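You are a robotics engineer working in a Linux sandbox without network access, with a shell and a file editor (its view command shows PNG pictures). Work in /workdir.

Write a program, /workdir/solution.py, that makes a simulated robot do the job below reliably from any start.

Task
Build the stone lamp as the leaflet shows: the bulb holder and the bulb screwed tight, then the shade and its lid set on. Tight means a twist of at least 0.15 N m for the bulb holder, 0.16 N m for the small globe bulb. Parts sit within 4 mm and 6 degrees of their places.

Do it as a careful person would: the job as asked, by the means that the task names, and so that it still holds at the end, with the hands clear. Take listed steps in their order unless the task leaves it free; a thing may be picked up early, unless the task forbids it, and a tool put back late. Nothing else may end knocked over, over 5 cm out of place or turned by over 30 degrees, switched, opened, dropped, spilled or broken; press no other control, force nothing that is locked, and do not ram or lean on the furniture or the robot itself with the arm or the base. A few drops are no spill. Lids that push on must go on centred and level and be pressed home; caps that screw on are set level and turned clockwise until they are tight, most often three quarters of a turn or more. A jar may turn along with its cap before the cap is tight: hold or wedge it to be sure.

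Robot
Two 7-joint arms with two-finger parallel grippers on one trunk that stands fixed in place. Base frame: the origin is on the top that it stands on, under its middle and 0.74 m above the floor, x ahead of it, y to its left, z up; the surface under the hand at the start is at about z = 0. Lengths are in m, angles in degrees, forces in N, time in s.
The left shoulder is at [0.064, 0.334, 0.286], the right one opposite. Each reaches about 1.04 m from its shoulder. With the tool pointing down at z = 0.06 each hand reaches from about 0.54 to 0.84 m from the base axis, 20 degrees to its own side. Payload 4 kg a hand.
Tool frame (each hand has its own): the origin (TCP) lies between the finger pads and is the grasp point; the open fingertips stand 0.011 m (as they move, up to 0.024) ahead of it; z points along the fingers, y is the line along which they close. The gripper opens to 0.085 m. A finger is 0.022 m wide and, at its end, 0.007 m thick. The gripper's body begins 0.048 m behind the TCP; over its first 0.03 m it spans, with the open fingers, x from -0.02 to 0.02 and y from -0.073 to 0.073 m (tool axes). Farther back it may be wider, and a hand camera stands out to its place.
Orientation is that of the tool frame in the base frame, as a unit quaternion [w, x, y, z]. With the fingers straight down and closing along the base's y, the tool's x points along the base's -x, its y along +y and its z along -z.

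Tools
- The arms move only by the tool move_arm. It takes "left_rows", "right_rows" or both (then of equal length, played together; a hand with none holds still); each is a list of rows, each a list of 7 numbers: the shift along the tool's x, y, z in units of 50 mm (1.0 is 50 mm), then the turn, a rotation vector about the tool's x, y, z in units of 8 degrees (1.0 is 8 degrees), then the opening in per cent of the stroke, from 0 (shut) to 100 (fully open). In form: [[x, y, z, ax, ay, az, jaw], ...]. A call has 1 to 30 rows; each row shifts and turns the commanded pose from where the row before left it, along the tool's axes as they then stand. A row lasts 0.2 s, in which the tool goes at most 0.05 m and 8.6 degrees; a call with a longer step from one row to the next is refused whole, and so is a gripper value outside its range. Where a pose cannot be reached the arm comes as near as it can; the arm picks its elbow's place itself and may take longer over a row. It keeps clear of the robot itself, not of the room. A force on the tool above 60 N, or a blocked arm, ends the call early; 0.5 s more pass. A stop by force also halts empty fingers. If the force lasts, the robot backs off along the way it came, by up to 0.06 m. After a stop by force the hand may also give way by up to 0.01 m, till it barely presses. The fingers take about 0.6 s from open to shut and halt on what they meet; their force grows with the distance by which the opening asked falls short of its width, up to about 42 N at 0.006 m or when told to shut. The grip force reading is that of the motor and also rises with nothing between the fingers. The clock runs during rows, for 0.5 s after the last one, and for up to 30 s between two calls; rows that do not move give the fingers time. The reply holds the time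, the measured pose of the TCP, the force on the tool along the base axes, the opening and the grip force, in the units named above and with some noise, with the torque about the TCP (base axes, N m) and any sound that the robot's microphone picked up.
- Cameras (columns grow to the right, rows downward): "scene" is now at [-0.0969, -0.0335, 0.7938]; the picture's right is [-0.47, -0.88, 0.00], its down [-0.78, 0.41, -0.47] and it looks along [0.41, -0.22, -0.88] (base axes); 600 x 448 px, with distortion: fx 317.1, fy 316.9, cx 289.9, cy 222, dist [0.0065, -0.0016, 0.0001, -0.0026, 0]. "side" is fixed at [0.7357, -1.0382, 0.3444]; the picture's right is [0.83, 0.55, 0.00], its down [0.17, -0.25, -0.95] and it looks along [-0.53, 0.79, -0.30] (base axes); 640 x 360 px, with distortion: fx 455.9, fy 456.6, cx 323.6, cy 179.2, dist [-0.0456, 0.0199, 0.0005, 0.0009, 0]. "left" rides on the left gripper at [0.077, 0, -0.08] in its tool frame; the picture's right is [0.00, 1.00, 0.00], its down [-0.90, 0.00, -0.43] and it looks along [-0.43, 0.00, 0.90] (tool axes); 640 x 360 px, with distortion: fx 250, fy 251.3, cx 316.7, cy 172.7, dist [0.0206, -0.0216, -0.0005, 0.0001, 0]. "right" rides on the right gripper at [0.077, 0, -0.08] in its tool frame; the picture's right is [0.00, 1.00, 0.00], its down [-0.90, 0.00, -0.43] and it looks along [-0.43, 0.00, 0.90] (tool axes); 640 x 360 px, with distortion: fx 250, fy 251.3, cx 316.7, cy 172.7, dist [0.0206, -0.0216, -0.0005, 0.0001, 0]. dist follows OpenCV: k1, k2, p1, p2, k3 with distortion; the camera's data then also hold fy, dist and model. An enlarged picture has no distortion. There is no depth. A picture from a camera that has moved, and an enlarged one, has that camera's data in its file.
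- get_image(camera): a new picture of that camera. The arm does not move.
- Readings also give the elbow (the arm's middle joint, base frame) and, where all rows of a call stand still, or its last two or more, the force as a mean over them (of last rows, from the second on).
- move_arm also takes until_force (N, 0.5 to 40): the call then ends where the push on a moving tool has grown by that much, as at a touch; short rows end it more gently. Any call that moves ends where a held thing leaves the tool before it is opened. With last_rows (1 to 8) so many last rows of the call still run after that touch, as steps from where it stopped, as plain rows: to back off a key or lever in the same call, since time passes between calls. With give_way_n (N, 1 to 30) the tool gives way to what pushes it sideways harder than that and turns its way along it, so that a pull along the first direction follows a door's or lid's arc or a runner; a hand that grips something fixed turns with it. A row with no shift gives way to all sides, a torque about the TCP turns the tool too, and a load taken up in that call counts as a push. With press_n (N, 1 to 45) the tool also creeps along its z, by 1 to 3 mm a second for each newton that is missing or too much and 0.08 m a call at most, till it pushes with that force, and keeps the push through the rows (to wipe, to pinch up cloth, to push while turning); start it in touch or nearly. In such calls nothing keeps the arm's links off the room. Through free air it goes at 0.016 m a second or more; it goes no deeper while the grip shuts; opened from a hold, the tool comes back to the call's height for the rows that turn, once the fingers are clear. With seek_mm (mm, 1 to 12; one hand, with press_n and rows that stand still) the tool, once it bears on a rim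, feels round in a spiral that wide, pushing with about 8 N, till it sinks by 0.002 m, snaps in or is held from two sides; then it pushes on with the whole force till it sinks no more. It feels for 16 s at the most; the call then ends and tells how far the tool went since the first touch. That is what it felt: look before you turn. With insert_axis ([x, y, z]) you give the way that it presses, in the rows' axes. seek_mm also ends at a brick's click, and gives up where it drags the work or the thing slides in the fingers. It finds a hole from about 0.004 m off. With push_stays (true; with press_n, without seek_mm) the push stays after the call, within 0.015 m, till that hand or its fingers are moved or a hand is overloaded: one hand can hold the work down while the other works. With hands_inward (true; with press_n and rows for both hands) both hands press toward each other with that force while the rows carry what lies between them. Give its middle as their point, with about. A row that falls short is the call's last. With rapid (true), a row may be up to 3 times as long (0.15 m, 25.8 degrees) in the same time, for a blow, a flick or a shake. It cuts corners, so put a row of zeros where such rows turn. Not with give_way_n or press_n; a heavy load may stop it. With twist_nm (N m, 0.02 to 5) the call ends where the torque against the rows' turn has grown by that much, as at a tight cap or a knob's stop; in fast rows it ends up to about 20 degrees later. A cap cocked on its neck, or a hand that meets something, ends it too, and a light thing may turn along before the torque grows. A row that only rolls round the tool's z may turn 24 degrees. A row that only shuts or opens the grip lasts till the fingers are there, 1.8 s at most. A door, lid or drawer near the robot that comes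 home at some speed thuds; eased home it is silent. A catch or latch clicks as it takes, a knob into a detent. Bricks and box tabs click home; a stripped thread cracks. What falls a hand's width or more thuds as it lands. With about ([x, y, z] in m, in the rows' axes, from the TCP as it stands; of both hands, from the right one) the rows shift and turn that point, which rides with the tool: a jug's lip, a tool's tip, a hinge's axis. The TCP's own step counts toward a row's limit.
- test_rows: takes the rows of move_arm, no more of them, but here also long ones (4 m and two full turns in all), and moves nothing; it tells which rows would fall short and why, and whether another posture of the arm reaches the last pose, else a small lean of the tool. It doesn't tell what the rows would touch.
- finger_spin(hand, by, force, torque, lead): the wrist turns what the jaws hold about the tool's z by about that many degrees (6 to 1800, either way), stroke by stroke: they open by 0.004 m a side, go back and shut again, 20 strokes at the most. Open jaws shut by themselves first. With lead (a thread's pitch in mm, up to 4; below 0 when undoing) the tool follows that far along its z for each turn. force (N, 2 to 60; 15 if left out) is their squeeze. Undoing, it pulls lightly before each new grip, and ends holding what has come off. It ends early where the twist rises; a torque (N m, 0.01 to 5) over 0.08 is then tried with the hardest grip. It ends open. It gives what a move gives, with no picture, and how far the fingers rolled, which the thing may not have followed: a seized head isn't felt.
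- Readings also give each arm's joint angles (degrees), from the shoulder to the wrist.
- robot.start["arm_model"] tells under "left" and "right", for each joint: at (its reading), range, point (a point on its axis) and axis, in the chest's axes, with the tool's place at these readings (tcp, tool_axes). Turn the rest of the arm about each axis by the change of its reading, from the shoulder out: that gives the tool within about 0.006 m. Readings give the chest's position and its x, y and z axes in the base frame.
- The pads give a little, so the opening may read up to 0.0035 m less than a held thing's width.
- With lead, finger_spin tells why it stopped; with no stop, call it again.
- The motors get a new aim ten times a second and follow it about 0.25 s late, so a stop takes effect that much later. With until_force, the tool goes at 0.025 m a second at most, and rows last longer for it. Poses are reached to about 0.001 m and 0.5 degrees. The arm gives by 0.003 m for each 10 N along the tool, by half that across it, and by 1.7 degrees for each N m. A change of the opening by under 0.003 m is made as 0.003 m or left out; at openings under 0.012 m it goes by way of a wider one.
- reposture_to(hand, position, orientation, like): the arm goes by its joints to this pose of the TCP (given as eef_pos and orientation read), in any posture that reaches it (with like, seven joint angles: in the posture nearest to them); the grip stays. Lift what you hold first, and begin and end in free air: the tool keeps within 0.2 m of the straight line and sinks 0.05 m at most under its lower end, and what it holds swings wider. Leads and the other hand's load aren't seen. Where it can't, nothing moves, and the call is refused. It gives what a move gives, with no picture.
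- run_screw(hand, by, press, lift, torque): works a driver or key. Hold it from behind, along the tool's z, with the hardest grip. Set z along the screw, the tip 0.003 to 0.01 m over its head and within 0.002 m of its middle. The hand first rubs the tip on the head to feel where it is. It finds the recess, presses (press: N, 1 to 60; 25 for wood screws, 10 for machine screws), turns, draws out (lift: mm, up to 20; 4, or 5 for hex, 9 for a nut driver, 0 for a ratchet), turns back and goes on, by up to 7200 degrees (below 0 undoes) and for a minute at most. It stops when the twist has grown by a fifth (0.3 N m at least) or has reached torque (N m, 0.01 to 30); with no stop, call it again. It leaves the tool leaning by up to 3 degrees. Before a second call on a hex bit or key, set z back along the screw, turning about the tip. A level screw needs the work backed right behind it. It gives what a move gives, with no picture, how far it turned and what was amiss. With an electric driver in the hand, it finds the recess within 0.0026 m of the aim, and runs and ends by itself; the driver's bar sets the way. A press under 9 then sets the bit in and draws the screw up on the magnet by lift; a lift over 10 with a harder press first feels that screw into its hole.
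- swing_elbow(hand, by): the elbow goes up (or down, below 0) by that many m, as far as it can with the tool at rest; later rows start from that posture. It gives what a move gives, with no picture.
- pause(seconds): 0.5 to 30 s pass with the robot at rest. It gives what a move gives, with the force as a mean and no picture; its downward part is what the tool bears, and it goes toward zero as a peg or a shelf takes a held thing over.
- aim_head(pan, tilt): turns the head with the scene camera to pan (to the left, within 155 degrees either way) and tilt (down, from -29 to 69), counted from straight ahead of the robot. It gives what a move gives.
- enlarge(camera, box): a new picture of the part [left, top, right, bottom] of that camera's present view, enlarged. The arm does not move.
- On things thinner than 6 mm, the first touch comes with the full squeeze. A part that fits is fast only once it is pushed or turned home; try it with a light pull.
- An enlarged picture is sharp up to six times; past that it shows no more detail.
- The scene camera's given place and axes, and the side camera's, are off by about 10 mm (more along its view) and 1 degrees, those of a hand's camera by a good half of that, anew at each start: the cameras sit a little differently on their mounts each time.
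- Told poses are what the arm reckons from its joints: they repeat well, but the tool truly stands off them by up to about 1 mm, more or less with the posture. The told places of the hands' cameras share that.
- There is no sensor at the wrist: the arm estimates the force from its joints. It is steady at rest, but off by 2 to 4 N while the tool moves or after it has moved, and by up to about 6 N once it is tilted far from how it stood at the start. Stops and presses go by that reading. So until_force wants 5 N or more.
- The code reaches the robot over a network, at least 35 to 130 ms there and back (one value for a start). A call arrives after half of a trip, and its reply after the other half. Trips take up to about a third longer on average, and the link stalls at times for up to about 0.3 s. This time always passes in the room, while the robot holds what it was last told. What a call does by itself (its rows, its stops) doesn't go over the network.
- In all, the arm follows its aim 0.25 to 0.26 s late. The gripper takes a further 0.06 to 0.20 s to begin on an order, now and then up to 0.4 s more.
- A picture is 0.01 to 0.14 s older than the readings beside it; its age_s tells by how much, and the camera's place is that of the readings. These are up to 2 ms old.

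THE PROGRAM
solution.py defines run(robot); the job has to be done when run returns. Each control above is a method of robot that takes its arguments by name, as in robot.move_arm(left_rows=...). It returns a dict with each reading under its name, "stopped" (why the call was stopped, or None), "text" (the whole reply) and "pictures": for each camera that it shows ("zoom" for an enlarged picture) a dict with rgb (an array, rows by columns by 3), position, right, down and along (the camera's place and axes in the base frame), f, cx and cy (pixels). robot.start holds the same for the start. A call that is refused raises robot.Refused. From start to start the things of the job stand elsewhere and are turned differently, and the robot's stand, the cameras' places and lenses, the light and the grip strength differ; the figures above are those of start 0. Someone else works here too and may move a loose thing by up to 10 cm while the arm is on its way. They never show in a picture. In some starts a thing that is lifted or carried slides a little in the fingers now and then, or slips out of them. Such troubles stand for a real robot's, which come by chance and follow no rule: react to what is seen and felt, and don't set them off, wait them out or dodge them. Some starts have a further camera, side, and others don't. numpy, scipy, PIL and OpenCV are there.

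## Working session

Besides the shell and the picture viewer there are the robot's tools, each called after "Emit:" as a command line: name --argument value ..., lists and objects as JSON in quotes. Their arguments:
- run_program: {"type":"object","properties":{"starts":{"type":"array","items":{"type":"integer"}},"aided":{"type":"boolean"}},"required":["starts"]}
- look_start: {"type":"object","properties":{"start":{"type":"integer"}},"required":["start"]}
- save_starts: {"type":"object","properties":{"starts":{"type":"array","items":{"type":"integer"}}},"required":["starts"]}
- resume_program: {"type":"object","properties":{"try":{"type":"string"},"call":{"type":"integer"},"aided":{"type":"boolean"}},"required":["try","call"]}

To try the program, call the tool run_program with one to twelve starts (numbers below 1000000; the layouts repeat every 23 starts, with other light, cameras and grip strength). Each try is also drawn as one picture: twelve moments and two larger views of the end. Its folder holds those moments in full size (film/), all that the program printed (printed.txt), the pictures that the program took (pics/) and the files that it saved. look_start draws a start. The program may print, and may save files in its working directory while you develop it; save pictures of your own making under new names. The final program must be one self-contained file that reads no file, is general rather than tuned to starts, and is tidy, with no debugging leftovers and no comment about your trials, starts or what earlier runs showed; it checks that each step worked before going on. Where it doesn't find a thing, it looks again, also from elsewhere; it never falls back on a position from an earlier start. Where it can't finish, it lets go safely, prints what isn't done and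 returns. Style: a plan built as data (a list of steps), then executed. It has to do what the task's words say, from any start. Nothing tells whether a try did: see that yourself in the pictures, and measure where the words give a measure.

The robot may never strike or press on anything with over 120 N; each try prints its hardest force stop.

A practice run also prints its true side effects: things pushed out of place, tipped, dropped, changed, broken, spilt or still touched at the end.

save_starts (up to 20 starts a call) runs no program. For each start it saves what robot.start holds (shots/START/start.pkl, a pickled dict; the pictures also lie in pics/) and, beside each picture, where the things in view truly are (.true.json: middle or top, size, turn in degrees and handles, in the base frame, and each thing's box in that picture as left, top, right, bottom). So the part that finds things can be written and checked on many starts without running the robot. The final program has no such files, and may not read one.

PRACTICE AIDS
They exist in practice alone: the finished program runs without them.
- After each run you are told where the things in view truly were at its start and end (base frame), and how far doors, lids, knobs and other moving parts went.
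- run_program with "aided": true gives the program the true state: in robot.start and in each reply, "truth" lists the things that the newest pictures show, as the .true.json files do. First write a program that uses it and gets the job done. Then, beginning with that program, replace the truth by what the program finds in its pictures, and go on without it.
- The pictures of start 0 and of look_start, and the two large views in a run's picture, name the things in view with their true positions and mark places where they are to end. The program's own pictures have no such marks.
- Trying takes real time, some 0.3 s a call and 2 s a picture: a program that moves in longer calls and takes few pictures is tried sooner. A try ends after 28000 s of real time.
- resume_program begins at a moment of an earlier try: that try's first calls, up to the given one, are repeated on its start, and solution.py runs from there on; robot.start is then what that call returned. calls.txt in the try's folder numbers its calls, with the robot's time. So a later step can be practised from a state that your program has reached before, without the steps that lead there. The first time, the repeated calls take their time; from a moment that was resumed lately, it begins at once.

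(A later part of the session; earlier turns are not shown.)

```bash
cd /workdir && ls && wc -l src/*.py && cat tmp/build.sh && cat src/k_job.py
```

```text
__pycache__
pics
runs
shots
solution.py
src
start0
tmp
  116 src/a_geometry.py
  121 src/b_shapes.py
  192 src/c_vision.py
   59 src/d_hand.py
  117 src/e_room.py
   66 src/f_find.py
  232 src/g_arm.py
  191 src/h_survey.py
   71 src/i_scan.py
  194 src/j_plan.py
  403 src/k_job.py
 1762 total
#!/bin/bash
cd /workdir; cat src/[a-z]_*.py "$@" > solution.py; python -m py_compile solution.py
# ----------------------------------------------------------------------------- the job

STACK = ("green stone", "spacer", "red stone", "spacer", "blue stone", "spacer", "yellow stone", "spacer",
         "purple stone", "spacer", "white stone")
STACK_SEATS = 0.0295 + np.cumsum([0] + [0.009 if kind == "spacer" else 0.013 for kind in STACK[:-1]])
PLAN = [Put(kind, ROD.height, float(seat), ring=True) for kind, seat in zip(STACK, STACK_SEATS)] + [
    Put("holder", entry=ROD.height, seat=0.156),
    Screw("holder", pitch=0.001, seat=0.1523),
    Put("bulb", entry=0.1885, seat=0.179),
    Screw("bulb", pitch=0.0023, seat=0.172),
    Put("shade", entry=0.163, seat=0.155),
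    Put("lid", entry=0.2333, seat=0.2303),
]
ATTEMPTS = 7
SEATED, ASKEW, ABSENT = "seated", "askew", "not on the lamp"
TOUCH = 7.0
SPIN_TWIST, FINAL_TWIST = 0.25, 0.35


class Builder:
    def __init__(self, robot):
        self.robot, self.room, readings = robot, Room(), dict(robot.start)
        self.room.to_build = [step.kind for step in PLAN if isinstance(step, Put)]
        self.arms = [Arm(robot, readings, self.room, name) for name in ("left", "right")]
        self.arms[0].other, self.arms[1].other = self.arms[::-1]
        self.busy = self.arms[0]

    def use(self, arm):
        """Clears the way for this arm."""
        arm.other.park()
        self.busy = arm
        return arm

    # getting to know the table

    def spread(self, x, y, apart, height):
        """Puts both hands side by side, high over the table."""
        goals = {arm: Pose(np.array([x, y + arm.side * apart, height]), downward(0)) for arm in self.arms}
        for arm in sorted(self.arms, key=lambda arm: -arm.other.pose.gap(goals[arm])[0]):
            arm.travel(goals[arm])

    def find_workplace(self):
        room = self.room
        for arm in self.arms:
            arm.follow(arm.pose.raised(max(0, 0.4 - arm.pose.p[2])))
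        for place in ((0.42, 0, 0.25, 0.45), (0.36, 0, 0.2, 0.5), (0.48, 0, 0.3, 0.42)):
            self.spread(*place)
            views = [arm.view() for arm in self.arms]
            try:
                room.board = find_board(views)
                for arm, view in zip(self.arms, views):
                    arm.grey = view.grey = board_grey(view, room.board)
                room.lamp = find_lamp(views, room.board)
            except Trouble as trouble:
                print(f"Looking again: {trouble}.")
                continue
            align_board(room, views, (0.012, 0.008, 0.005))
            room.leaflet = find_leaflet(views, room.board)
            return
        raise Trouble("the board with the lamp base is not to be found")

    def survey(self):
        room = self.room
        self.find_workplace()
        for arm in self.arms:
            calibrate(self.use(arm))
        self.spread(room.board.p[0] + 0.09, room.board.p[1], 0.22, 0.38)
        align_board(room, [arm.view() for arm in self.arms], (0.008, 0.005, 0.003))
        for arm in self.arms:
            scan(arm)

    def search(self, kind, count=1):
        """Looks over the table, from one place after another, till so many parts of this kind are
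        known; tells whether they are."""
        room = self.room
        spots = [(0, -0.25), (0, 0.25), (0, 0), (-0.15, -0.45), (-0.15, 0.45), (0.15, -0.5), (0.15, 0.5), (-0.2, 0)]
        spots.sort(key=lambda spot: np.linalg.norm(room.board.outward(np.append(spot, 0)) - self.busy.pose.p))
        for heading, spot in product((0, 120, 240), spots):
            if len(room.loose(kind)) >= count:
                break
            target = room.board.outward(np.append(spot, 0))
            for arm in sorted(self.arms, key=lambda arm: np.linalg.norm(arm.shoulder - target)):
                poses = sorted(viewpoints(arm, target, 0.38, 10), key=lambda pose: -pose.R[:, 0] @ direction(heading, 90))
                if poses and go_to_any(self.use(arm), poses):
                    scan(arm)
                    break
        return len(room.loose(kind)) >= count

    # taking a part

    def choose(self, step, shunned):
        """The pick to go for: of like parts, the one with the most space round it is tried first."""
        room, picks = self.room, []
        if not self.search(step.kind):
            raise Lost(f"the {step.kind} is nowhere to be seen")
        for part in sorted(room.loose(step.kind), key=lambda part: -room.thing_distance(part.middle[None], room.things(but=part))[0]):
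            picks += filter(None, [plan_pick(self.arms, part, step, shunned)])
            if picks and picks[-1].cost < 3:
                break
        if not picks:
            room.parts = [part for part in room.parts if part.kind != step.kind]
            raise Trouble(f"no hand can get at the {step.kind}")
        return min(picks, key=lambda pick: pick.cost)

    def aim(self, step, shunned):
        """Hovers over a part, looks at it from there, and returns a pick that starts from there."""
        room, pick = self.room, self.choose(step, shunned)
        for _ in range(6):
            arm = self.use(pick.arm)
            shunned.append(pick)
            arm.jaws = pick.opening
            arm.travel(pick.hover)
            shunned.pop()
            align_board(room, [scan(arm)], (0.005, 0.003), turning=False)
            part = examine(arm, step.kind, pick.part.middle) if pick.part in room.parts else None
            if pick.part in room.parts and part is None:
                room.parts.remove(pick.part)
                scan(arm)
            pick = plan_pick([arm], part, step, shunned) if part and part.kind == step.kind else None
            if pick is None or pick.cost > 3:
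                pick = self.choose(step, shunned)
            if pick.part is part and pick.arm is arm and arm.is_at(pick.hover, 0.04, 35):
                return pick
        raise Trouble(f"the {step.kind} is not where it was seen")

    def close_on(self, arm, kind, held):
        arm.set_jaws(0)
        if not -0.0045 < arm.opening - 2 * SHAPES[kind].band[0] < 0.002:
            raise Trouble(f"the jaws closed to {1000 * arm.opening:.0f} mm, which is not the {kind}'s width")
        arm.held = Part(kind, held)

    def fetch(self, step, shunned):
        pick = self.aim(step, shunned)
        arm = pick.arm
        shunned.append(pick)
        arm.jaws = pick.opening
        near = pick.tool.toward(pick.hover, 0.6)
        arm.follow(near, step=0.02)
        arm.settle(near)
        self.room.parts.remove(pick.part)
        if arm.follow(pick.tool, step=0.005, until_force=TOUCH) and not arm.is_at(pick.tool, 0.001):
            raise Trouble(f"the fingers met something on the way to the {step.kind}")
        arm.settle(pick.tool)
        self.close_on(arm, step.kind, pick.held)
        arm.follow(arm.pose.raised(HOVER), step=0.02)
        shunned.pop()
        return arm

    # bringing it on

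    def check_grip(self, arm):
        """Measures how the part now sits between the fingers."""
        held, tool = arm.held, arm.pose
        place = tool @ held.pose
        view = arm.close_up(held.shape.middle(place), held.shape.size / 2 + 0.006)
        trials = [fit(held.shape, start, view, reaches, square_to=[tool.R[:, 1]])
                  for start, reaches in ((place, FINE), (place, COARSE + FINE), (place.raised(-0.006), COARSE + FINE))]
        place = max(trials, key=lambda pose: merit(held.shape, pose, view))
        if merit(held.shape, place, view) < 0.12:
            raise Trouble(f"the {held.kind} does not sit in the fingers as it was taken")
        held.pose = tool.inverse() @ place

    def sight_lamp(self, arm):
        """Corrects the lamp's place from here; if it isn't there, finds it anew and returns False."""
        room = self.room
        in_hand = [(arm.held.shape, arm.pose @ arm.held.pose)] if arm.held else []
        top = np.append(room.lamp.p[:2], room.lamp_top() - 0.015)
        shape, pose = room.lamp_pieces()[-1]
        above = pose.p[2] + shape.height - 0.03 if room.built else 0.001
        if align_lamp(room, [arm.close_up(top, 0.04)], (0.003, 0.002, 0.0012, 0.001), in_hand, above) > 0.12:
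            return True
        go_to_any(arm, sorted(viewpoints(arm, room.lamp.p, 0.42, -10), key=lambda pose: arm.pose.gap(pose)[1]))
        views = [arm.view()]
        room.lamp = find_lamp(views, room.board)
        align_lamp(room, views, (0.012, 0.008, 0.005, 0.003))
        align_lamp(room, [arm.close_up(room.on_lamp(0.08).p, 0.1)], (0.006, 0.004, 0.002, 0.0012))
        return False

    def line_up(self, arm, step):
        """Brings the held part beside the lamp's top and measures both; returns roll and release height."""
        room = self.room
        for _ in range(4):
            cost, roll, release = plan_entry(arm, step, arm.held.pose, near=arm.joints()[6])
            if cost == np.inf:
                raise Trouble(f"the {arm.name} hand cannot bring the {step.kind} on as it holds it")
            arm.travel(lookout(room, step, roll, arm.held.pose))
            planned = arm.held.pose
            self.check_grip(arm)
            if self.sight_lamp(arm) and planned.gap(arm.held.pose)[0] < 0.003 and planned.gap(arm.held.pose)[1] < 5:
                return roll, release
        raise Trouble(f"the {step.kind} and the lamp do not stay where they are seen")

    def bring_on(self, arm, step):
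        room, held = self.room, arm.held
        roll, release = self.line_up(arm, step)

        def height():
            return (arm.pose @ held.pose).p[2] - room.lamp.p[2]

        def lower_to(z):
            return arm.follow(arm.pose.raised(z - height()), step=0.004, until_force=TOUCH)

        def feel_in():
            arm.play([np.zeros(6)] * 10, press_n=8, seek_mm=4, insert_axis=(arm.pose.R.T @ -UP).tolist())

        above = tool_pose(room.on_lamp(room.lamp_top() - room.lamp.p[2] + 0.006), roll, held.pose)
        arm.follow(above.raised(0.016), above, step=0.02)
        arm.settle(above)
        if step.ring:
            for _ in range(3):
                if not lower_to(release + 0.001) or height() < max(release + 0.006, step.entry - 0.03):
                    break
                feel_in()
            caught = height() < step.entry - 0.012
        else:
            lower_to(step.seat - 0.005)
            for short in (0.0012, 0.0025, 0.0025):
                if height() > step.seat + short:
                    feel_in()
            caught = height() < step.seat + 0.004
        if not caught:
            raise Trouble(f"the {step.kind} does not go on")
        if not step.ring:
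            arm.follow(arm.pose.raised(0.001))
        self.let_go(arm)

    def let_go(self, arm):
        """Opens the fingers a little and lifts them clear of the lamp or the table."""
        arm.held = None
        arm.set_jaws(max(arm.opening, 0.01) + 0.011)
        self.rise(arm)

    def rise(self, arm):
        points = arm.pose.outward(arm.balls()[:, :3])
        by_lamp = np.hypot(*(points - self.room.lamp.p)[:, :2].T).min() < 0.035
        top = self.room.lamp_top() + 0.04 if by_lamp else 0.1
        arm.follow(arm.pose.raised(max(0.02, top - points[:, 2].min())), step=0.02)

    def free_hand(self, arm):
        """After a mishap: sets down what the hand still holds, and takes it up into free air."""
        try:
            if arm.held is not None:
                self.rise(arm)
                tool = plan_rest(arm)
                if tool is not None:
                    arm.travel(tool.raised(HOVER))
                    arm.follow(tool.raised(-0.002), step=0.005, until_force=TOUCH)
        except Trouble as trouble:
            print(f"While setting it down: {trouble}.")
        self.let_go(arm)

    def inspect(self, kind, seat):
        """Looks at the lamp from the side and tells whether the part is seated, askew or absent."""
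        room, arm, shape = self.room, self.busy, SHAPES[kind]
        place, verdict, ring = room.on_lamp(seat), ABSENT, kind in STACK
        target = shape.middle(place)
        hidden = hidden_by([piece for piece in room.lamp_pieces() if ring or piece[0] is not shape])
        for lean, swing in ((-20, 0), (-30, 50)) if ring else ((-50, 0), (-40, 50), (-20, -50)):
            poses = [pose for distance in (0.21, 0.27) for pose in viewpoints(arm, target, distance, lean)]
            wrist = arm.joints()[6] + swing
            if not go_to_any(arm, sorted(poses, key=lambda pose: abs(arm.solve(pose)[6] - wrist) // 20)):
                continue
            view = arm.close_up(target, shape.size / 2 + 0.012)
            starts = [(place, FINE), (place, COARSE[1:] + FINE)] + [(place.raised(0.007), COARSE + FINE)] * (not ring)
            pose = max((fit(shape, start, view, reaches, hidden=hidden) for start, reaches in starts),
                       key=lambda pose: merit(shape, pose, view, hidden))
            if merit(shape, pose, view, hidden) > 0.13:
                off = np.linalg.norm(np.cross(shape.middle(pose) - target, unit(target - view.camera.p)))
                if off < 0.0033 and (ring or pose.tilt < 4.5):
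                    return SEATED
                verdict = ASKEW
        return verdict

    def lift_off(self, step):
        """Takes a part that sits askew off the lamp again."""
        self.room.built.append((step.kind, step.seat + 0.004))
        try:
            arm = self.grip_from_above(step.kind, 0.024)
            place = self.room.lamp_pieces()[-1][1]
        finally:
            self.room.built.pop()
        self.close_on(arm, step.kind, Pose(arm.pose.inward(place.p), downward(0).T))
        self.rise(arm)
        return arm

    def put(self, step):
        room, shunned, verdict = self.room, [], ABSENT
        for _ in range(ATTEMPTS):
            taken = felt_on = False
            try:
                arm = self.lift_off(step) if verdict is ASKEW and not step.ring else self.fetch(step, shunned)
                taken = True
                self.bring_on(arm, step)
                felt_on = True
            except Lost:
                raise
            except Trouble as trouble:
                print(f"Trying again to {step}: {trouble}.")
                self.free_hand(self.busy)
                scan(self.busy)
            if (taken or verdict is ASKEW) and room.missing(step.kind) > 0:
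                verdict = self.inspect(step.kind, step.seat)
                if verdict is ABSENT or verdict is ASKEW and step.ring:
                    found = self.search(step.kind, room.to_build.count(step.kind))
                    verdict = SEATED if step.ring and not found and (felt_on or verdict is ASKEW) else ABSENT
                if verdict is SEATED:
                    room.built.append((step.kind, step.seat))
                    room.to_build.remove(step.kind)
                    return
                print(f"Trying again to {step}: it is {verdict}.")
            else:
                verdict = ABSENT
        raise Trouble("it did not work in several attempts")

    # screwing

    def grip_from_above(self, kind, spare=0.014):
        """Takes the lamp's topmost part with the tool on its axis and the wrist at mid-travel."""
        room, shape = self.room, SHAPES[kind]
        height = room.built[-1][1] + shape.band[1] - 0.002 + fingertip(2 * shape.band[0])
        options = []
        for arm, heading in product(self.arms, ROLLS):
            tool = Pose(room.on_lamp(height).p, downward(heading))
            cost = strain(arm, [tool, tool.raised(HOVER)]) + 0.002 * abs(arm.solve(tool)[6]) + 0.1 * (arm is not self.busy)
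            options.append((cost, arm, tool))
        cost, arm, tool = min(options, key=lambda option: option[0])
        if cost == np.inf:
            raise Trouble(f"no hand gets straight over the {kind}")
        self.use(arm).jaws = min(2 * shape.band[0] + spare, STROKE)
        for _ in range(3):
            arm.travel(Pose(room.on_lamp(height + HOVER).p, tool.R))
            if self.sight_lamp(arm):
                break
        tool = Pose(room.on_lamp(height).p, tool.R)
        arm.settle(tool.raised(0.035))
        if arm.follow(tool, step=0.005, until_force=TOUCH) and not arm.is_at(tool, 0.002):
            raise Trouble(f"the fingers met something on the way to the {kind}")
        arm.settle(tool)
        return arm

    def pinch_up(self, arm, kind):
        """Turns on in small steps with a firm grip; tells whether the twist rose as at a hard stop."""
        idle = arm.twist()
        arm.set_jaws(0)
        if abs(arm.opening - 2 * SHAPES[kind].band[0]) > 0.005:
            raise Trouble(f"the {kind} is not between the fingers")
        tight = False
        for _ in range(20):
            arm.play([[0, 0, 0, 0, 0, 0.1]])
            tight = abs(arm.twist() - idle) >= FINAL_TWIST
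            if tight:
                arm.play([[0, 0, 0, 0, 0, 0.1]] * 3)
                break
        arm.set_jaws(2 * SHAPES[kind].band[0] + 0.012)
        return tight

    def screw(self, step):
        room = self.room
        for _ in range(3):
            try:
                arm = self.grip_from_above(step.kind)
                tight = False
                for _ in range(5):
                    reply = arm.call("finger_spin", hand=arm.name, by=720, force=20, torque=SPIN_TWIST, lead=1000 * step.pitch)
                    arm.jaws = arm.opening
                    tight = bool(reply["stopped"]) and self.pinch_up(arm, step.kind)
                    if tight:
                        break
                self.rise(arm)
                if tight and self.inspect(step.kind, step.seat) is SEATED:
                    room.built[-1] = step.kind, step.seat
                    return
                print(f"Trying again to {step}: it is not {'down on its seat' if tight else 'tight'}.")
            except Trouble as trouble:
                print(f"Trying again to {step}: {trouble}.")
                self.free_hand(self.busy)
        raise Trouble("it did not work in several attempts")

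    def withdraw(self):
        """Leaves both hands empty and away from the lamp."""
        for arm in sorted(self.arms, key=lambda arm: arm is not self.busy):
            try:
                if arm.held is not None:
                    self.free_hand(arm)
                if self.room.lamp is not None:
                    arm.park()
            except (Trouble, self.robot.Refused) as trouble:
                print(f"The {arm.name} hand stays where it is: {trouble}.")


def run(robot):
    builder = Builder(robot)
    actions = {Put: builder.put, Screw: builder.screw}
    remaining = list(PLAN)
    try:
        builder.survey()
        while remaining:
            actions[type(remaining[0])](remaining[0])
            print(f"Done: {remaining.pop(0)}.")
    except (Trouble, robot.Refused) as trouble:
        print(f"Stopped: {trouble}. Not done: {'; '.join(map(str, remaining))}.")
    finally:
        builder.withdraw()
```

```bash
cd /workdir && cat tmp/dev.py && cat tmp/sh.py && cat tmp/res.py
```

```text
import pickle, time, sys, traceback
LOG=[]; TRUTH={}; TAG=['']; DBG=open('dbg.txt','w')
def dbg(*a): print(*a,file=DBG,flush=True)
def _picture(self, box=(0,0,640,360)):
    r=self.robot.enlarge(camera=self.name, box=[float(v) for v in box]); p=r['pictures']['zoom']
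    f=sys._getframe(); names=[]
    while f: names.append(f.f_code.co_name); f=f.f_back
    rm=self.room
    LOG.append(dict(tag=TAG[0],by=[n for n in names[1:9] if n not in('view','close_up','w') and n[0]!='<'][:3],cam=self.name,box=box,pic={k:v for k,v in p.items() if k!='rgb'},truth=r.get('truth'),
        st={k:v for k,v in self.readings.items() if k.startswith(('left','right','t','chest')) and k not in('text','truth')},grey=self.grey,mount=(self.mount.p,self.mount.R),shape=p['rgb'].shape,
        room=_room(rm),held=self.held and (self.held.kind,_p(self.held.pose))))
    return p
Arm.picture=_picture
def _p(x): return None if x is None else (x.p,x.R)
def _room(r): return dict(board=_p(r.board),leaflet=_p(r.leaflet),lamp=_p(r.lamp),built=list(r.built),to_build=list(r.to_build),parts=[(p.kind,_p(p.pose),p.score) for p in r.parts])
def dump(b,name='state.pkl'):
    pickle.dump(dict(**_room(b.room),arms={a.name:dict(mount=_p(a.mount),grey=a.grey) for a in b.arms},readings={k:v for k,v in b.arms[0].readings.items() if k not in('pictures','truth')}),open(name,'wb'))
    pickle.dump(LOG,open('log.pkl','wb'))
def _wrap(owner,name,after):
    old=globals()[name] if owner is None else getattr(owner,name)
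    def w(*a,**k):
        pre=after(None,a,k,None,True)
        r=old(*a,**k); after(r,a,k,pre,False); return r
    if owner is None: globals()[name]=w
    else: setattr(owner,name,w)
def mm(v): return np.round(np.asarray(v)*1e3,1).tolist()
def _lean(h): return round(float(np.degrees(np.arctan2(h.axis[0],-h.axis[2]))),1)
NC=[0]
def _call(r,a,k,pre,first):
    if first: NC[0]+=1; return
    if r.get('stopped') or r.get('heard'): dbg('   !',a[0].name,a[1],[x for x in k if 'rows' not in x],r['t'],str(r.get('stopped'))[:70],r.get('heard') or '',mm(a[0].pose.p),r.get('fingers rolled') or '')
_wrap(Arm,'call',_call)
def _survey(r,a,k,pre,first):
    if not first: b=a[0]; dump(b,'survey.pkl'); dbg('survey',len(LOG),'missing',[k for k in SHAPES if b.room.missing(k)],' '.join(f"{p.kind[:3]}{p.score*100:.0f}" for p in b.room.parts))
_wrap(Builder,'survey',_survey)
def _end(r,a,k,pre,first):
    dump(a[0])
    if not first: _print('cpu',round(time.process_time()),'t',a[0].arms[0].readings['t'],'pics',len(LOG),'calls',NC[0],'built',len(a[0].room.built))
_wrap(Builder,'withdraw',_end)
def _aim(r,a,k,pre,first):
    if first: TAG[0]=f'{len(a[0].room.built)} {a[1].kind}'; return
    dbg(TAG[0],r.arm.name,'pic',len(LOG)-1,'at',mm(r.part.middle),'tilt',round(r.part.pose.tilt),'score',round(r.part.score,2),'lean',_lean(r.held),'slant',round(180-r.tool.tilt),'cost',round(r.cost,2),'slack',round(r.arm.slack(r.tool)))
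_wrap(Builder,'aim',_aim)
def _grip(r,a,k,pre,first):
    arm=a[1]
    if first: return arm.held.pose
    h=arm.held.pose; dbg('   grip pic',len(LOG)-1,'open',mm(arm.opening),'moved',mm(h.p-pre.p),'lean',_lean(h))
_wrap(Builder,'check_grip',_grip)
def _al(r,a,k,pre,first):
    if first: return a[0].lamp.p
    if TAG[0]: dbg('   lamp pic',len(LOG)-1,'moved',mm((a[0].lamp.p-pre)[:2]),'score',round(r,2))
_wrap(None,'align_lamp',_al)
def _lg(r,a,k,pre,first):
    arm=a[1]
    if first and arm.held is not None: dbg('   release z',mm((arm.pose@arm.held.pose).p[2]-arm.room.lamp.p[2]),'F',arm.read('contact_force').round(1))
_wrap(Builder,'let_go',_lg)
def _insp(r,a,k,pre,first):
    if not first: dbg('   inspect pic',len(LOG)-1,r,INSP); INSP.clear()
INSP=[]
_wrap(Builder,'inspect',_insp)
def _merit(r,a,k,pre,first):
    if not first and sys._getframe(2).f_code.co_name=='inspect':
        L=sys._getframe(2).f_locals; d=a[0].middle(a[1])-L['target']; ray=unit(L['target']-a[2].camera.p)
        INSP.append(f"m{r:.2f} off{1e3*np.linalg.norm(np.cross(d,ray)):.1f} dz{1e3*(d-ray*(d@ray))[2]:.1f} tilt{a[1].tilt:.1f}")
_wrap(None,'merit',_merit)
def _tw(r,a,k,pre,first):
    if not first: DBG.write(f' {r:.2f}')
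_wrap(Arm,'twist',_tw)
_print=print
def print(*a,**k):
    if 'file' in k: return _print(*a,**k)
    dbg('##',len(LOG),*a)
    if not str(a[0]).startswith('Done'): _print(str(a[0])[:130])
exec(open('tmp/t1.py').read())
def roomof(l):
    S=l['room']; room=Room(); room.board,room.leaflet,room.lamp=U(S['board']),U(S['leaflet']),U(S['lamp'])
    room.built=list(S['built']); room.to_build=list(S['to_build']); room.parts=[Part(k,U(p),s) for k,p,s in S['parts']]; return room
def lv(l): return view(l,l['grey'],U(l['mount']))
def armof(l,room):
    arms=[Arm(None,l['st'],room,n) for n in ('left','right')]; arms[0].other,arms[1].other=arms[::-1]
    a=[a for a in arms if a.name==l['cam']][0]; a.mount=U(l['mount']); a.grey=l['grey']; return a
if __name__=='__main__':
    L=load('runs/'+sys.argv[1]); ims=[]
    for i in sys.argv[3:]:
        raw=i.endswith('r'); i=int(i.strip('r')); l=L[i]; v=lv(l); nx=L[min(i+1,len(L)-1)]; room=roomof(nx); im=np.clip(v.rgb[...,::-1]*1.2,0,255).astype('u1').copy()
        T=room.things()+([(SHAPES[nx['held'][0]],toolpose(l)@U(nx['held'][1]))] if nx['held'] and l['held'] else [])
        for s,p in ([] if raw else T):
            P,A,O=s.lines(p.inward(v.camera.p),s.radius/8); P=p.outward(P); k=v.shows(P)&~hidden_by([t for t in T if t[1] is not p or t[0] is not s])(v,P)
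            for q,o in zip(v.project(P)[k],O[k]): cv2.circle(im,(int(round(q[0]*16)),int(round(q[1]*16))),16,((0,255,0) if o else (255,0,255)),-1,cv2.LINE_AA,4)
        cv2.putText(im,f"{i} {l['by'][0]} {l['tag']}",(4,16),0,.6,(0,255,255),1); ims.append(cv2.resize(im,None,fx=.75,fy=.75,interpolation=cv2.INTER_AREA))
    sheet(ims,int(sys.argv[2]))
# res.py run picindex  -> tmp/restore.py ; prints the call number of that picture
import sys,pickle,base64; sys.path.insert(0,'tmp')
from load import load
run='runs/'+sys.argv[1]; L=load(run); i=int(sys.argv[2]); l=L[i]; S=pickle.load(open(run+'/state.pkl','rb'))
d=dict(room=l['room'],arms=S['arms'],held=l['held'],cam=l['cam'])
open('tmp/restore.py','w').write(f'''
import base64
def restore(robot):
    d=pickle.loads(base64.b64decode({base64.b64encode(pickle.dumps(d))!r})); U=lambda x:None if x is None else Pose(*x)
    st=robot.start; st['pictures']={{n:dict(f=250.,cx=316.7,cy=172.7) for n in('left','right')}}; st['pictures'].update({repr({k:{q:v[q] for q in('f','cx','cy')} for k,v in ((c,__import__('json').load(open(f'{run}/pics/000_{c}.json'))) for c in ('left','right'))})})
    b=Builder(robot); room=b.room; S=d['room']
    room.board,room.leaflet,room.lamp=U(S['board']),U(S['leaflet']),U(S['lamp']); room.built=S['built']; room.to_build=S['to_build']; room.parts=[Part(k,U(p),s) for k,p,s in S['parts']]
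    for a in b.arms:
        a.mount=U(d['arms'][a.name]['mount']); a.grey=d['arms'][a.name]['grey']; a.jaws=min(STROKE,a.opening)
        if a.name==d['cam']:
            b.busy=a
            if d['held']: a.held=Part(d['held'][0],U(d['held'][1])); a.jaws=0
    return b
''')
print('call',[x.split()[0] for x in open(run+'/calls.txt') if x.split()[-1]=='enlarge'][i],l['tag'],l['by'])
```

```bash
cd /workdir && cat src/a_geometry.py src/b_shapes.py src/c_vision.py
```

```text
"""Builds the stone lamp: stones and spacers onto the rod, then holder, bulb, shade and lid.

All lengths are in metres and all angles in degrees, except in the profiles (millimetres).
"""
from dataclasses import dataclass, field
from functools import lru_cache
from itertools import product

import cv2
import numpy as np
from scipy.spatial.transform import Rotation

UP = np.array([0.0, 0.0, 1.0])


class Trouble(Exception):
    """A step did not work out; the message says what was seen or felt."""


class Lost(Trouble):
    """A part is not to be found anywhere."""


# ----------------------------------------------------------------------------- geometry

def unit(v):
    return v / (np.linalg.norm(v, axis=-1, keepdims=True) + 1e-12)


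def turn(vector):
    return Rotation.from_rotvec(vector).as_matrix()


def rot_z(degrees):
    c, s = np.cos(np.radians(degrees)), np.sin(np.radians(degrees))
    return np.array([[c, -s, 0], [s, c, 0], [0, 0, 1]])


def rot_y(degrees):
    c, s = np.cos(np.radians(degrees)), np.sin(np.radians(degrees))
    return np.array([[c, 0, s], [0, 1, 0], [-s, 0, c]])


def angle_between(a, b):
    return float(np.degrees(np.arccos(np.clip(unit(a) @ unit(b), -1, 1))))


def wrap(degrees):
    return (degrees + 180) % 360 - 180


def upright_on(axis):
    """The smallest rotation that takes the vertical to this axis."""
    hinge = np.cross(UP, axis)
    if np.linalg.norm(hinge) < 1e-9:
        return np.eye(3) if axis[2] > 0 else rot_y(180)
    return turn(unit(hinge) * np.radians(angle_between(UP, axis)))


def direction(heading, lean):
    """The unit vector that leans from the vertical toward a compass heading."""
    return rot_z(heading) @ rot_y(lean) @ UP


def downward(heading, lean=0.0):
    """Tool orientation: fingers down, camera toward the heading; a lean lifts the camera."""
    return rot_z(heading) @ np.diag([1.0, -1.0, -1.0]) @ rot_y(lean)


@dataclass
class Pose:
    p: np.ndarray
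    R: np.ndarray = field(default_factory=lambda: np.eye(3))

    def __matmul__(self, other):
        return Pose(self.p + self.R @ other.p, self.R @ other.R)

    @property
    def axis(self):
        return self.R[:, 2]

    @property
    def tilt(self):
        return angle_between(self.axis, UP)

    def inverse(self):
        return Pose(-self.R.T @ self.p, self.R.T)

    def outward(self, points):
        return points @ self.R.T + self.p

    def inward(self, points):
        return (points - self.p) @ self.R

    def shifted(self, shift):
        return Pose(self.p + shift, self.R)

    def raised(self, height):
        return self.shifted(height * UP)

    def toward(self, other, share):
        swing = Rotation.from_matrix(self.R.T @ other.R).as_rotvec()
        return Pose(self.p + share * (other.p - self.p), self.R @ turn(share * swing))

    def gap(self, other):
        """Distance and angle to another pose."""
        swing = Rotation.from_matrix(self.R.T @ other.R).magnitude()
        return float(np.linalg.norm(other.p - self.p)), float(np.degrees(swing))


def box_distance(points, middle, half):
    """Signed distance of points from boxes that lie along the axes."""
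    q = np.abs(points - middle) - half
    return np.linalg.norm(np.maximum(q, 0), axis=-1) + np.minimum(q.max(axis=-1), 0)


# ----------------------------------------------------------------------------- the parts

class Shape:
    """A turned part. The profile lists (radius, height) counter-clockwise from the underside;
    a third entry marks a corner that shows as a line even where it is no outline. The band
    (radius, from, to) is where the pads take it, and lying is its tilt once it has fallen over."""

    CELL, BORDER = 0.0001, 0.01

    def __init__(self, paint, profile, band=(0, 0, 0), lying=(), flips=False):
        self.paint, self.band, self.lying, self.flips = paint, np.array(band) / 1000, lying, flips
        self.corners = np.array([c[:2] for c in profile], float) / 1000
        self.sharp = np.array([len(c) > 2 for c in profile])
        self.radius, self.height = self.corners.max(axis=0)
        self.size = float(np.hypot(2 * self.radius, self.height))
        self.sides = np.roll(self.corners, -1, axis=0) - self.corners
        self.normals = unit(self.sides[:, ::-1] * [1, -1])
        self.extent = np.array([self.radius + self.BORDER, self.height + 2 * self.BORDER])
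        solid = np.zeros((self.extent[::-1] / self.CELL + 2).astype(int), np.uint8)
        cv2.fillPoly(solid, [np.round((self.corners + [0, self.BORDER]) / self.CELL).astype(np.int32)], 1)
        outside, inside = (cv2.distanceTransform(m, cv2.DIST_L2, 5) for m in (1 - solid, solid))
        self.section = (outside - inside) * self.CELL
        self.skin = self._skin()

    def _skin(self, spacing=0.005):
        rings = []
        for corner, side in zip(self.corners, self.sides):
            for share in np.arange(0, 1, spacing / max(np.linalg.norm(side), spacing)):
                r, z = corner + share * side
                a = np.linspace(0, 2 * np.pi, max(1, int(2.4 * np.pi * r / spacing)), endpoint=False)
                rings.append(np.column_stack([r * np.cos(a), r * np.sin(a), z + 0 * a]))
        return np.vstack(rings)

    def middle(self, pose):
        return pose.p + pose.axis * self.height / 2

    def lowest(self, pose):
        upness = pose.axis[2]
        return pose.p[2] + np.min(self.corners @ [-np.sqrt(max(0, 1 - upness ** 2)), upness])

    def flipped(self, pose):
        return pose @ Pose(self.height * UP, rot_y(180))

    def distance(self, points):
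        """Signed distance of points (in the part's frame) from the part."""
        r, z = np.hypot(points[..., 0], points[..., 1]), points[..., 2] + self.BORDER
        near_r, near_z = np.minimum(r, self.extent[0]), np.clip(z, 0, self.extent[1])
        within = self.section[(near_z / self.CELL + 0.5).astype(int), (near_r / self.CELL + 0.5).astype(int)]
        return within + np.hypot(r - near_r, z - near_z)

    def blocks(self, points, rays, length=None):
        """Whether rays from these points run through the part (its own frame)."""
        steps = np.concatenate([np.arange(0.0006, 0.005, 0.0007), np.arange(0.005, length or self.size, 0.0018)])
        return (self.distance(points[:, None] + steps[:, None] * rays[:, None]) < -0.00025).any(axis=1)

    def lines(self, eye, spacing):
        """Points of the lines seen from the eye, the direction across each line, and which of
        the points lie on the outline against the background (all in the part's frame)."""
        far, facing = np.hypot(eye[0], eye[1]) + 1e-9, np.arctan2(eye[1], eye[0])
        counts = np.where(self.corners[:, 0] > 0, np.maximum(12, 2 * np.pi * self.corners[:, 0] / spacing), 0).astype(int)
        ring = np.repeat(np.arange(len(counts)), counts)
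        around = np.concatenate([(np.arange(n) + 0.5) * 2 * np.pi / n for n in counts if n])
        sight = np.column_stack([far * np.cos(around), np.full(len(ring), eye[2])]) - self.corners[ring]
        after, before = self.normals[ring], self.normals[ring - 1]
        shows_after, shows_before = (sight * after).sum(1) > 0, (sight * before).sum(1) > 0
        bulges = before[:, 0] * after[:, 1] > before[:, 1] * after[:, 0]
        rim = (shows_after != shows_before) & bulges
        keep = rim | (shows_after & shows_before & self.sharp[ring])
        spots, angles, rims = [self.corners[ring][keep]], [around[keep]], [rim[keep]]
        normals, slopes = [(after + before)[keep]], [np.zeros((keep.sum(), 2))]
        for corner, side, normal in zip(self.corners, self.sides, self.normals):
            n = int(np.linalg.norm(side) / spacing)
            cosine = (corner @ normal - normal[1] * eye[2]) / (normal[0] * far + 1e-12)
            if n and normal[0] > 0 and corner[0] > 0 and abs(cosine) < 1:
                spots.append(np.tile(corner + np.outer((np.arange(n) + 0.5) / n, side), (2, 1)))
                angles.append(np.repeat([np.arccos(cosine), -np.arccos(cosine)], n))
                rims.append(np.ones(2 * n, bool))
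                normals.append(np.tile(normal, (2 * n, 1)))
                slopes.append(np.tile(side, (2 * n, 1)))
        a, rim, slopes = np.concatenate(angles) + facing, np.concatenate(rims), np.vstack(slopes)

        def spun(rz):
            return np.column_stack([rz[:, 0] * np.cos(a), rz[:, 0] * np.sin(a), rz[:, 1]])

        points = spun(np.vstack(spots))
        along = np.where(slopes.any(axis=1)[:, None], spun(slopes), np.column_stack([-np.sin(a), np.cos(a), 0 * a]))
        rays = unit(eye - points)
        across = unit(np.cross(rays, along))
        across *= np.where((across * spun(np.vstack(normals))).sum(1) < 0, -1, 1)[:, None]
        seen = ~self.blocks(points, rays)
        points, across, rays, rim = points[seen], across[seen], rays[seen], rim[seen]
        return points, across, rim & ~self.blocks(points + 0.0006 * across, -rays)


def ring(paint, radius, height, round_off, bore, chamfer):
    """A ring with rounded outer edges and a chamfered bore."""
    a = np.radians([0, 30, 60, 90])
    low = [(radius - round_off * (1 - np.sin(t)), round_off * (1 - np.cos(t))) for t in a]
    high = [(r, height - z) for r, z in low[::-1]]
    inner = [(bore + chamfer, height, 1), (bore, height - chamfer, 1), (bore, chamfer, 1), (bore + chamfer, 0, 1)]
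    return Shape(paint, low + high + inner, (radius, 0.7 * round_off, height - 0.7 * round_off), (90,), flips=True)


STONES = {"green": 28.85, "red": 26.85, "blue": 24.85, "yellow": 22.85, "purple": 20.85, "white": 19.05}
SHAPES = {f"{colour} stone": ring(colour, radius, 13, 2.8, 5.4, 0.6) for colour, radius in STONES.items()}
SHAPES.update({
    "spacer": ring("brass", 10.95, 9, 1.1, 5.55, 0.7),
    "holder": Shape("brass", [(5.3, 0, 1), (29.2, 0), (29.2, 3, 1), (24.8, 3), (24.8, 9.2, 1), (23.5, 10.8), (13.4, 11),
                              (13.8, 19), (13.8, 31), (13.4, 35.1), (12.4, 36.2, 1), (7, 36.2, 1), (6.0, 35.1, 1),
                              (6.0, 20)], (13.8, 15, 35), (116,)),
    "bulb": Shape("white", [(0, 0), (2.5, 0), (5.4, 2.8), (5.4, 15, 1), (12, 19.2, 1), (12.4, 28.4, 1), (16.5, 35.5, 1),
                            (16.5, 47.6, 1), (8.7, 55.9), (0, 57.9)], (16.5, 35.5, 47.6), (75, 95)),
    "shade": Shape("amber", [(25.5, 0, 1), (28.8, 0, 1), (28.8, 78, 1), (25.5, 78, 1)], (29, 45, 78), (90,), flips=True),
    "lid": Shape("brass", [(0, 0), (23.4, 0), (25, 1.5, 1), (25, 7), (28.8, 7), (28.8, 8.8), (4, 14), (4, 16.3),
                           (7.8, 18.4), (7.8, 26.2), (6.2, 27.9, 1), (0, 27.9)], (7.9, 18.4, 26.2), (140,)),
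})
FOOT = Shape("brown", [(0, 0), (63, 0), (64.7, 2), (64.7, 12), (63, 14.6), (55.5, 18), (52, 23, 1), (0, 23)])
ROD = Shape("brass", [(0, 23), (20, 23), (21, 24.6), (21, 26.2), (19, 27.4), (4.9, 29.5), (4.9, 157.2), (3.9, 160, 1),
                      (0, 160)])


# ----------------------------------------------------------------------------- seeing

def ramp(x, low, high):
    return np.clip((x - low) / (high - low), 0, 1)


def tones(rgb, grey, floor=6.0):
    """Lightness, warmth and goldenness, all counted from the board's grey. Shadows leave the
    last two nearly alone; wood is warm but not golden, brass is both."""
    r, g, b = np.moveaxis(np.log(rgb + floor) - np.log(grey + floor), -1, 0)
    return (r + g + b) / 3, r - b, g - b - 0.62 * (r - b)


def paint_share(paint, light, warm, gold):
    """How well pixels match a paint, from 0 to 1."""
    if paint in ("brass", "yellow"):
        return ramp(gold, 0.05, 0.11) * ramp(warm, 0.25, 0.5)
    if paint == "amber":
        return ramp(warm - 0.4 * light, 1.2, 1.45) * ramp(gold, -0.33, -0.25) * ramp(gold, 0.13, 0.08)
    if paint == "green":
        return ramp(gold, 0.15, 0.3) * ramp(warm, 0.25, 0.0)
    if paint == "red":
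        return ramp(gold, -0.2, -0.35) * ramp(warm, 0.35, 0.6) * ramp(light, -1.5, -1.2)
    if paint == "blue":
        return ramp(warm, -0.25, -0.45) * ramp(gold, -0.22, -0.12)
    if paint == "purple":
        return ramp(gold, -0.12, -0.25) * ramp(warm, 0.2, 0.0)
    if paint == "white":
        pale = ramp(light + 2.5 * np.minimum(warm, 0.35), 0.2, 0.45)
        return pale * ramp(np.abs(gold), 0.1, 0.06) * ramp(warm + 0.35 * np.maximum(light, 0), 0.56, 0.44)
    if paint == "brown":
        return ramp(gold, 0.0, -0.04) * ramp(warm, 0.2, 0.35) * ramp(light, 0.2, -0.1)
    return ramp(warm, 0.45, 0.2) * ramp(np.abs(gold), 0.12, 0.06)


class View:
    """One picture, with the camera's pose, and the tool and jaws that may hide things in it."""

    def __init__(self, picture, grey, mount=None, tool=None, opening=0.0):
        axes = np.column_stack([picture[key] for key in ("right", "down", "along")])
        self.told = Pose(np.array(picture["position"], float), Rotation.from_matrix(axes).as_matrix())
        self.mount = mount or Pose(np.zeros(3))
        self.f, self.centre = picture["f"], np.array([picture["cx"], picture["cy"]])
        self.rgb = cv2.GaussianBlur(np.asarray(picture["rgb"], np.float32), (0, 0), 0.8)
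        self.grey, self.tool, self.opening = np.asarray(grey, np.float32), tool, opening
        self.cache = {}

    @property
    def camera(self):
        return self.told @ self.mount

    def project(self, points):
        q = self.camera.inward(points)
        return self.centre + self.f * q[..., :2] / np.maximum(q[..., 2:], 1e-3)

    def ground(self, pixel, height):
        """The point at this height that a pixel shows."""
        ray = self.camera.R @ np.append((np.asarray(pixel) - self.centre) / self.f, 1)
        return self.camera.p + ray * (height - self.camera.p[2]) / min(ray[2], -1e-3)

    def shows(self, points, margin=0.0015):
        """Which points lie in the picture and are not behind the fingers."""
        uv = self.project(points)
        inside = ((uv > 2) & (uv < np.array(self.rgb.shape[1::-1]) - 3)).all(axis=-1)
        if self.tool is None:
            return inside
        eye = self.tool.inward(self.camera.p)
        rays = self.tool.inward(points) - eye
        rays[np.abs(rays) < 1e-9] = 1e-9
        for middle, half in zip(*finger_boxes(self.opening)):
            ends = (middle - eye - half - margin) / rays, (middle - eye + half + margin) / rays
            enter, leave = np.minimum(*ends).max(axis=-1), np.maximum(*ends).min(axis=-1)
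            inside &= (enter > leave) | (enter > 1.2)
        return inside

    def sample(self, image, points):
        uv = self.project(points).astype(np.float32)
        return cv2.remap(image, uv[..., 0], uv[..., 1], cv2.INTER_LINEAR, borderMode=cv2.BORDER_REPLICATE)

    def paint(self, paint):
        if paint not in self.cache:
            self.cache[paint] = paint_share(paint, *tones(self.rgb, self.grey)).astype(np.float32)
        return self.cache[paint]

    def layers(self, paint, pixels):
        """Tones and the paint's share as one image, smoothed for steps of so many pixels."""
        blur = int(np.log2(max(pixels, 1)) + 0.5)
        if (paint, blur) not in self.cache:
            light, warm, gold = tones(self.rgb, self.grey, 20.0)
            image = np.dstack([0.7 * light, warm, 3.5 * gold, self.paint(paint)]).astype(np.float32)
            self.cache[paint, blur] = cv2.GaussianBlur(image, (0, 0), 0.5 * 2 ** blur) if blur else image
        return self.cache[paint, blur]


def find_edges(view, paint, points, across, outline, reach):
    """For each point of a line, how far across it the picture's edge lies, and how plain it is."""
    pixel = np.median(view.camera.inward(points)[:, 2]) / view.f
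    step = max(pixel * 0.8, reach / 9)
    count = max(3, int(round(reach / step)))
    steps = np.arange(-count - 1, count + 2)
    strip = view.sample(view.layers(paint, step / pixel), points[:, None] + (steps * step)[:, None] * across[:, None])
    change = strip[:, 2:] - strip[:, :-2]
    contrast = np.linalg.norm(change[..., :3], axis=-1)
    plain = contrast / (contrast + 0.1)
    plain[outline] = 0.6 * plain[outline] + 0.5 * np.clip(-2 * change[outline, :, 3], -0.5, 1)
    inner = contrast[:, 1:-1]
    peaks = (inner >= contrast[:, :-2]) & (inner >= contrast[:, 2:])
    merit = peaks * np.maximum(plain[:, 1:-1], 0) * (1 - 0.5 * (steps[2:-2] / count) ** 2)
    rows, best = np.arange(len(points)), merit.argmax(axis=1)
    before, at, after = (contrast[rows, best + k] for k in range(3))
    fine = np.clip(0.5 * (after - before) / np.maximum(2 * at - before - after, 1e-6), -0.5, 0.5)
    return (steps[2:-2][best] + fine) * step, (peaks * np.maximum(plain[:, 1:-1], 0))[rows, best], pixel


def match(shape, pose, view, reach, spacing, hidden=None):
    """Pairs the part's lines with the picture's edges: points, directions, offsets, weights,
    which of the points are outline, and the size of a pixel."""
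    points, across, outline = shape.lines(pose.inward(view.camera.p), spacing)
    points, across = pose.outward(points), across @ pose.R.T
    seen = view.shows(points)
    if hidden is not None:
        seen &= ~hidden(view, points)
    if seen.sum() < 8:
        return np.zeros((0, 3)), np.zeros((0, 3)), np.zeros(0), np.zeros(0), np.zeros(0, bool), 0.001
    points, across, outline = points[seen], across[seen], outline[seen]
    offsets, plain, pixel = find_edges(view, shape.paint, points, across, outline, reach)
    return points, across, offsets, plain * np.where(outline, 1.0, 0.6), outline, pixel


def solve(rows, offsets, weights, reach, firm_rows, firm_offsets):
    """Robust least squares over the edges, together with some firm equations."""
    step = np.zeros(rows.shape[1])
    for width in (0.8, 0.4, 0.25):
        w = weights / (1 + ((offsets - rows @ step) / (width * reach)) ** 2) ** 2
        step = np.linalg.solve(rows.T @ (rows * w[:, None]) + firm_rows.T @ firm_rows,
                               rows.T @ (w * offsets) + firm_rows.T @ firm_offsets)
    return step


COARSE = (0.007, 0.004, 0.0025, 0.0015)
FINE = (0.002, 0.0012, 0.0008, 0.0006, 0.0006)
LEVEL = np.eye(3)[:2]
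CHANCE_EDGE = 0.15


def fit(shape, pose, view, reaches, floor=None, square_to=(), hidden=None):
    """Moves the pose till the part's lines lie on the picture's edges. With a floor, the part
    rests on that height. Its axis stays at right angles to the given directions."""
    for reach in reaches:
        spacing = shape.radius / (5 if reach > 0.002 else 10)
        points, across, offsets, weights, *_ = match(shape, pose, view, reach, spacing, hidden)
        middle, hinges = shape.middle(pose), pose.R[:, :2] / shape.radius
        rows = np.hstack([across, np.cross(points - middle, across) @ hinges])
        firm, wanted = list(np.diag([0.1, 0.1, 0.1, 0.3, 0.3])), [0.0] * 5
        for way in square_to:
            firm.append([0, 0, 0, *np.cross(pose.axis, way) @ hinges])
            wanted.append(-pose.axis @ way)
        if floor is not None:
            firm.append([0, 0, 30, 0, 0])
            wanted.append(30 * (floor - shape.lowest(pose)))
        step = solve(rows, offsets, weights, reach, np.array(firm), np.array(wanted))
        R = turn(hinges @ step[3:]) @ pose.R
        pose = Pose(middle + step[:3] - R[:, 2] * shape.height / 2, R)
    return pose


def silhouette(shape, pose, view):
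    """The pixels that the part covers."""
    a = np.linspace(0, 2 * np.pi, 32, endpoint=False)
    r, z = shape.corners.T[:, :, None]
    rings = view.project(pose.outward(np.stack([r * np.cos(a), r * np.sin(a), z + 0 * a], axis=-1)))
    rings = np.clip(np.round(rings), -5000, 5000).astype(np.int32)
    mask = np.zeros(view.rgb.shape[:2], np.uint8)
    for pair in zip(rings, np.roll(rings, 1, axis=0)):
        cv2.fillConvexPoly(mask, cv2.convexHull(np.vstack(pair)), 1)
    return mask > 0


def agreement(shape, pose, view, hidden=None, reach=0.001):
    """How much of the part's lines lies on edges in the picture, as a share of its outline."""
    _, _, offsets, weights, outline, pixel = match(shape, pose, view, reach, shape.radius / 10, hidden)
    found = weights / (1 + (offsets / (reach / 4 + 0.6 * pixel)) ** 2)
    return float(np.sum(found - CHANCE_EDGE) / max(outline.sum(), 50))


def resting(shape, view, pixel, axis, floor):
    """The pose with this axis that rests on the floor and shows its middle at the pixel."""
    pose = Pose(np.zeros(3), upright_on(axis))
    rise = shape.middle(pose)[2] - shape.lowest(pose)
    return pose.shifted(view.ground(pixel, floor + rise) - shape.middle(pose))
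```

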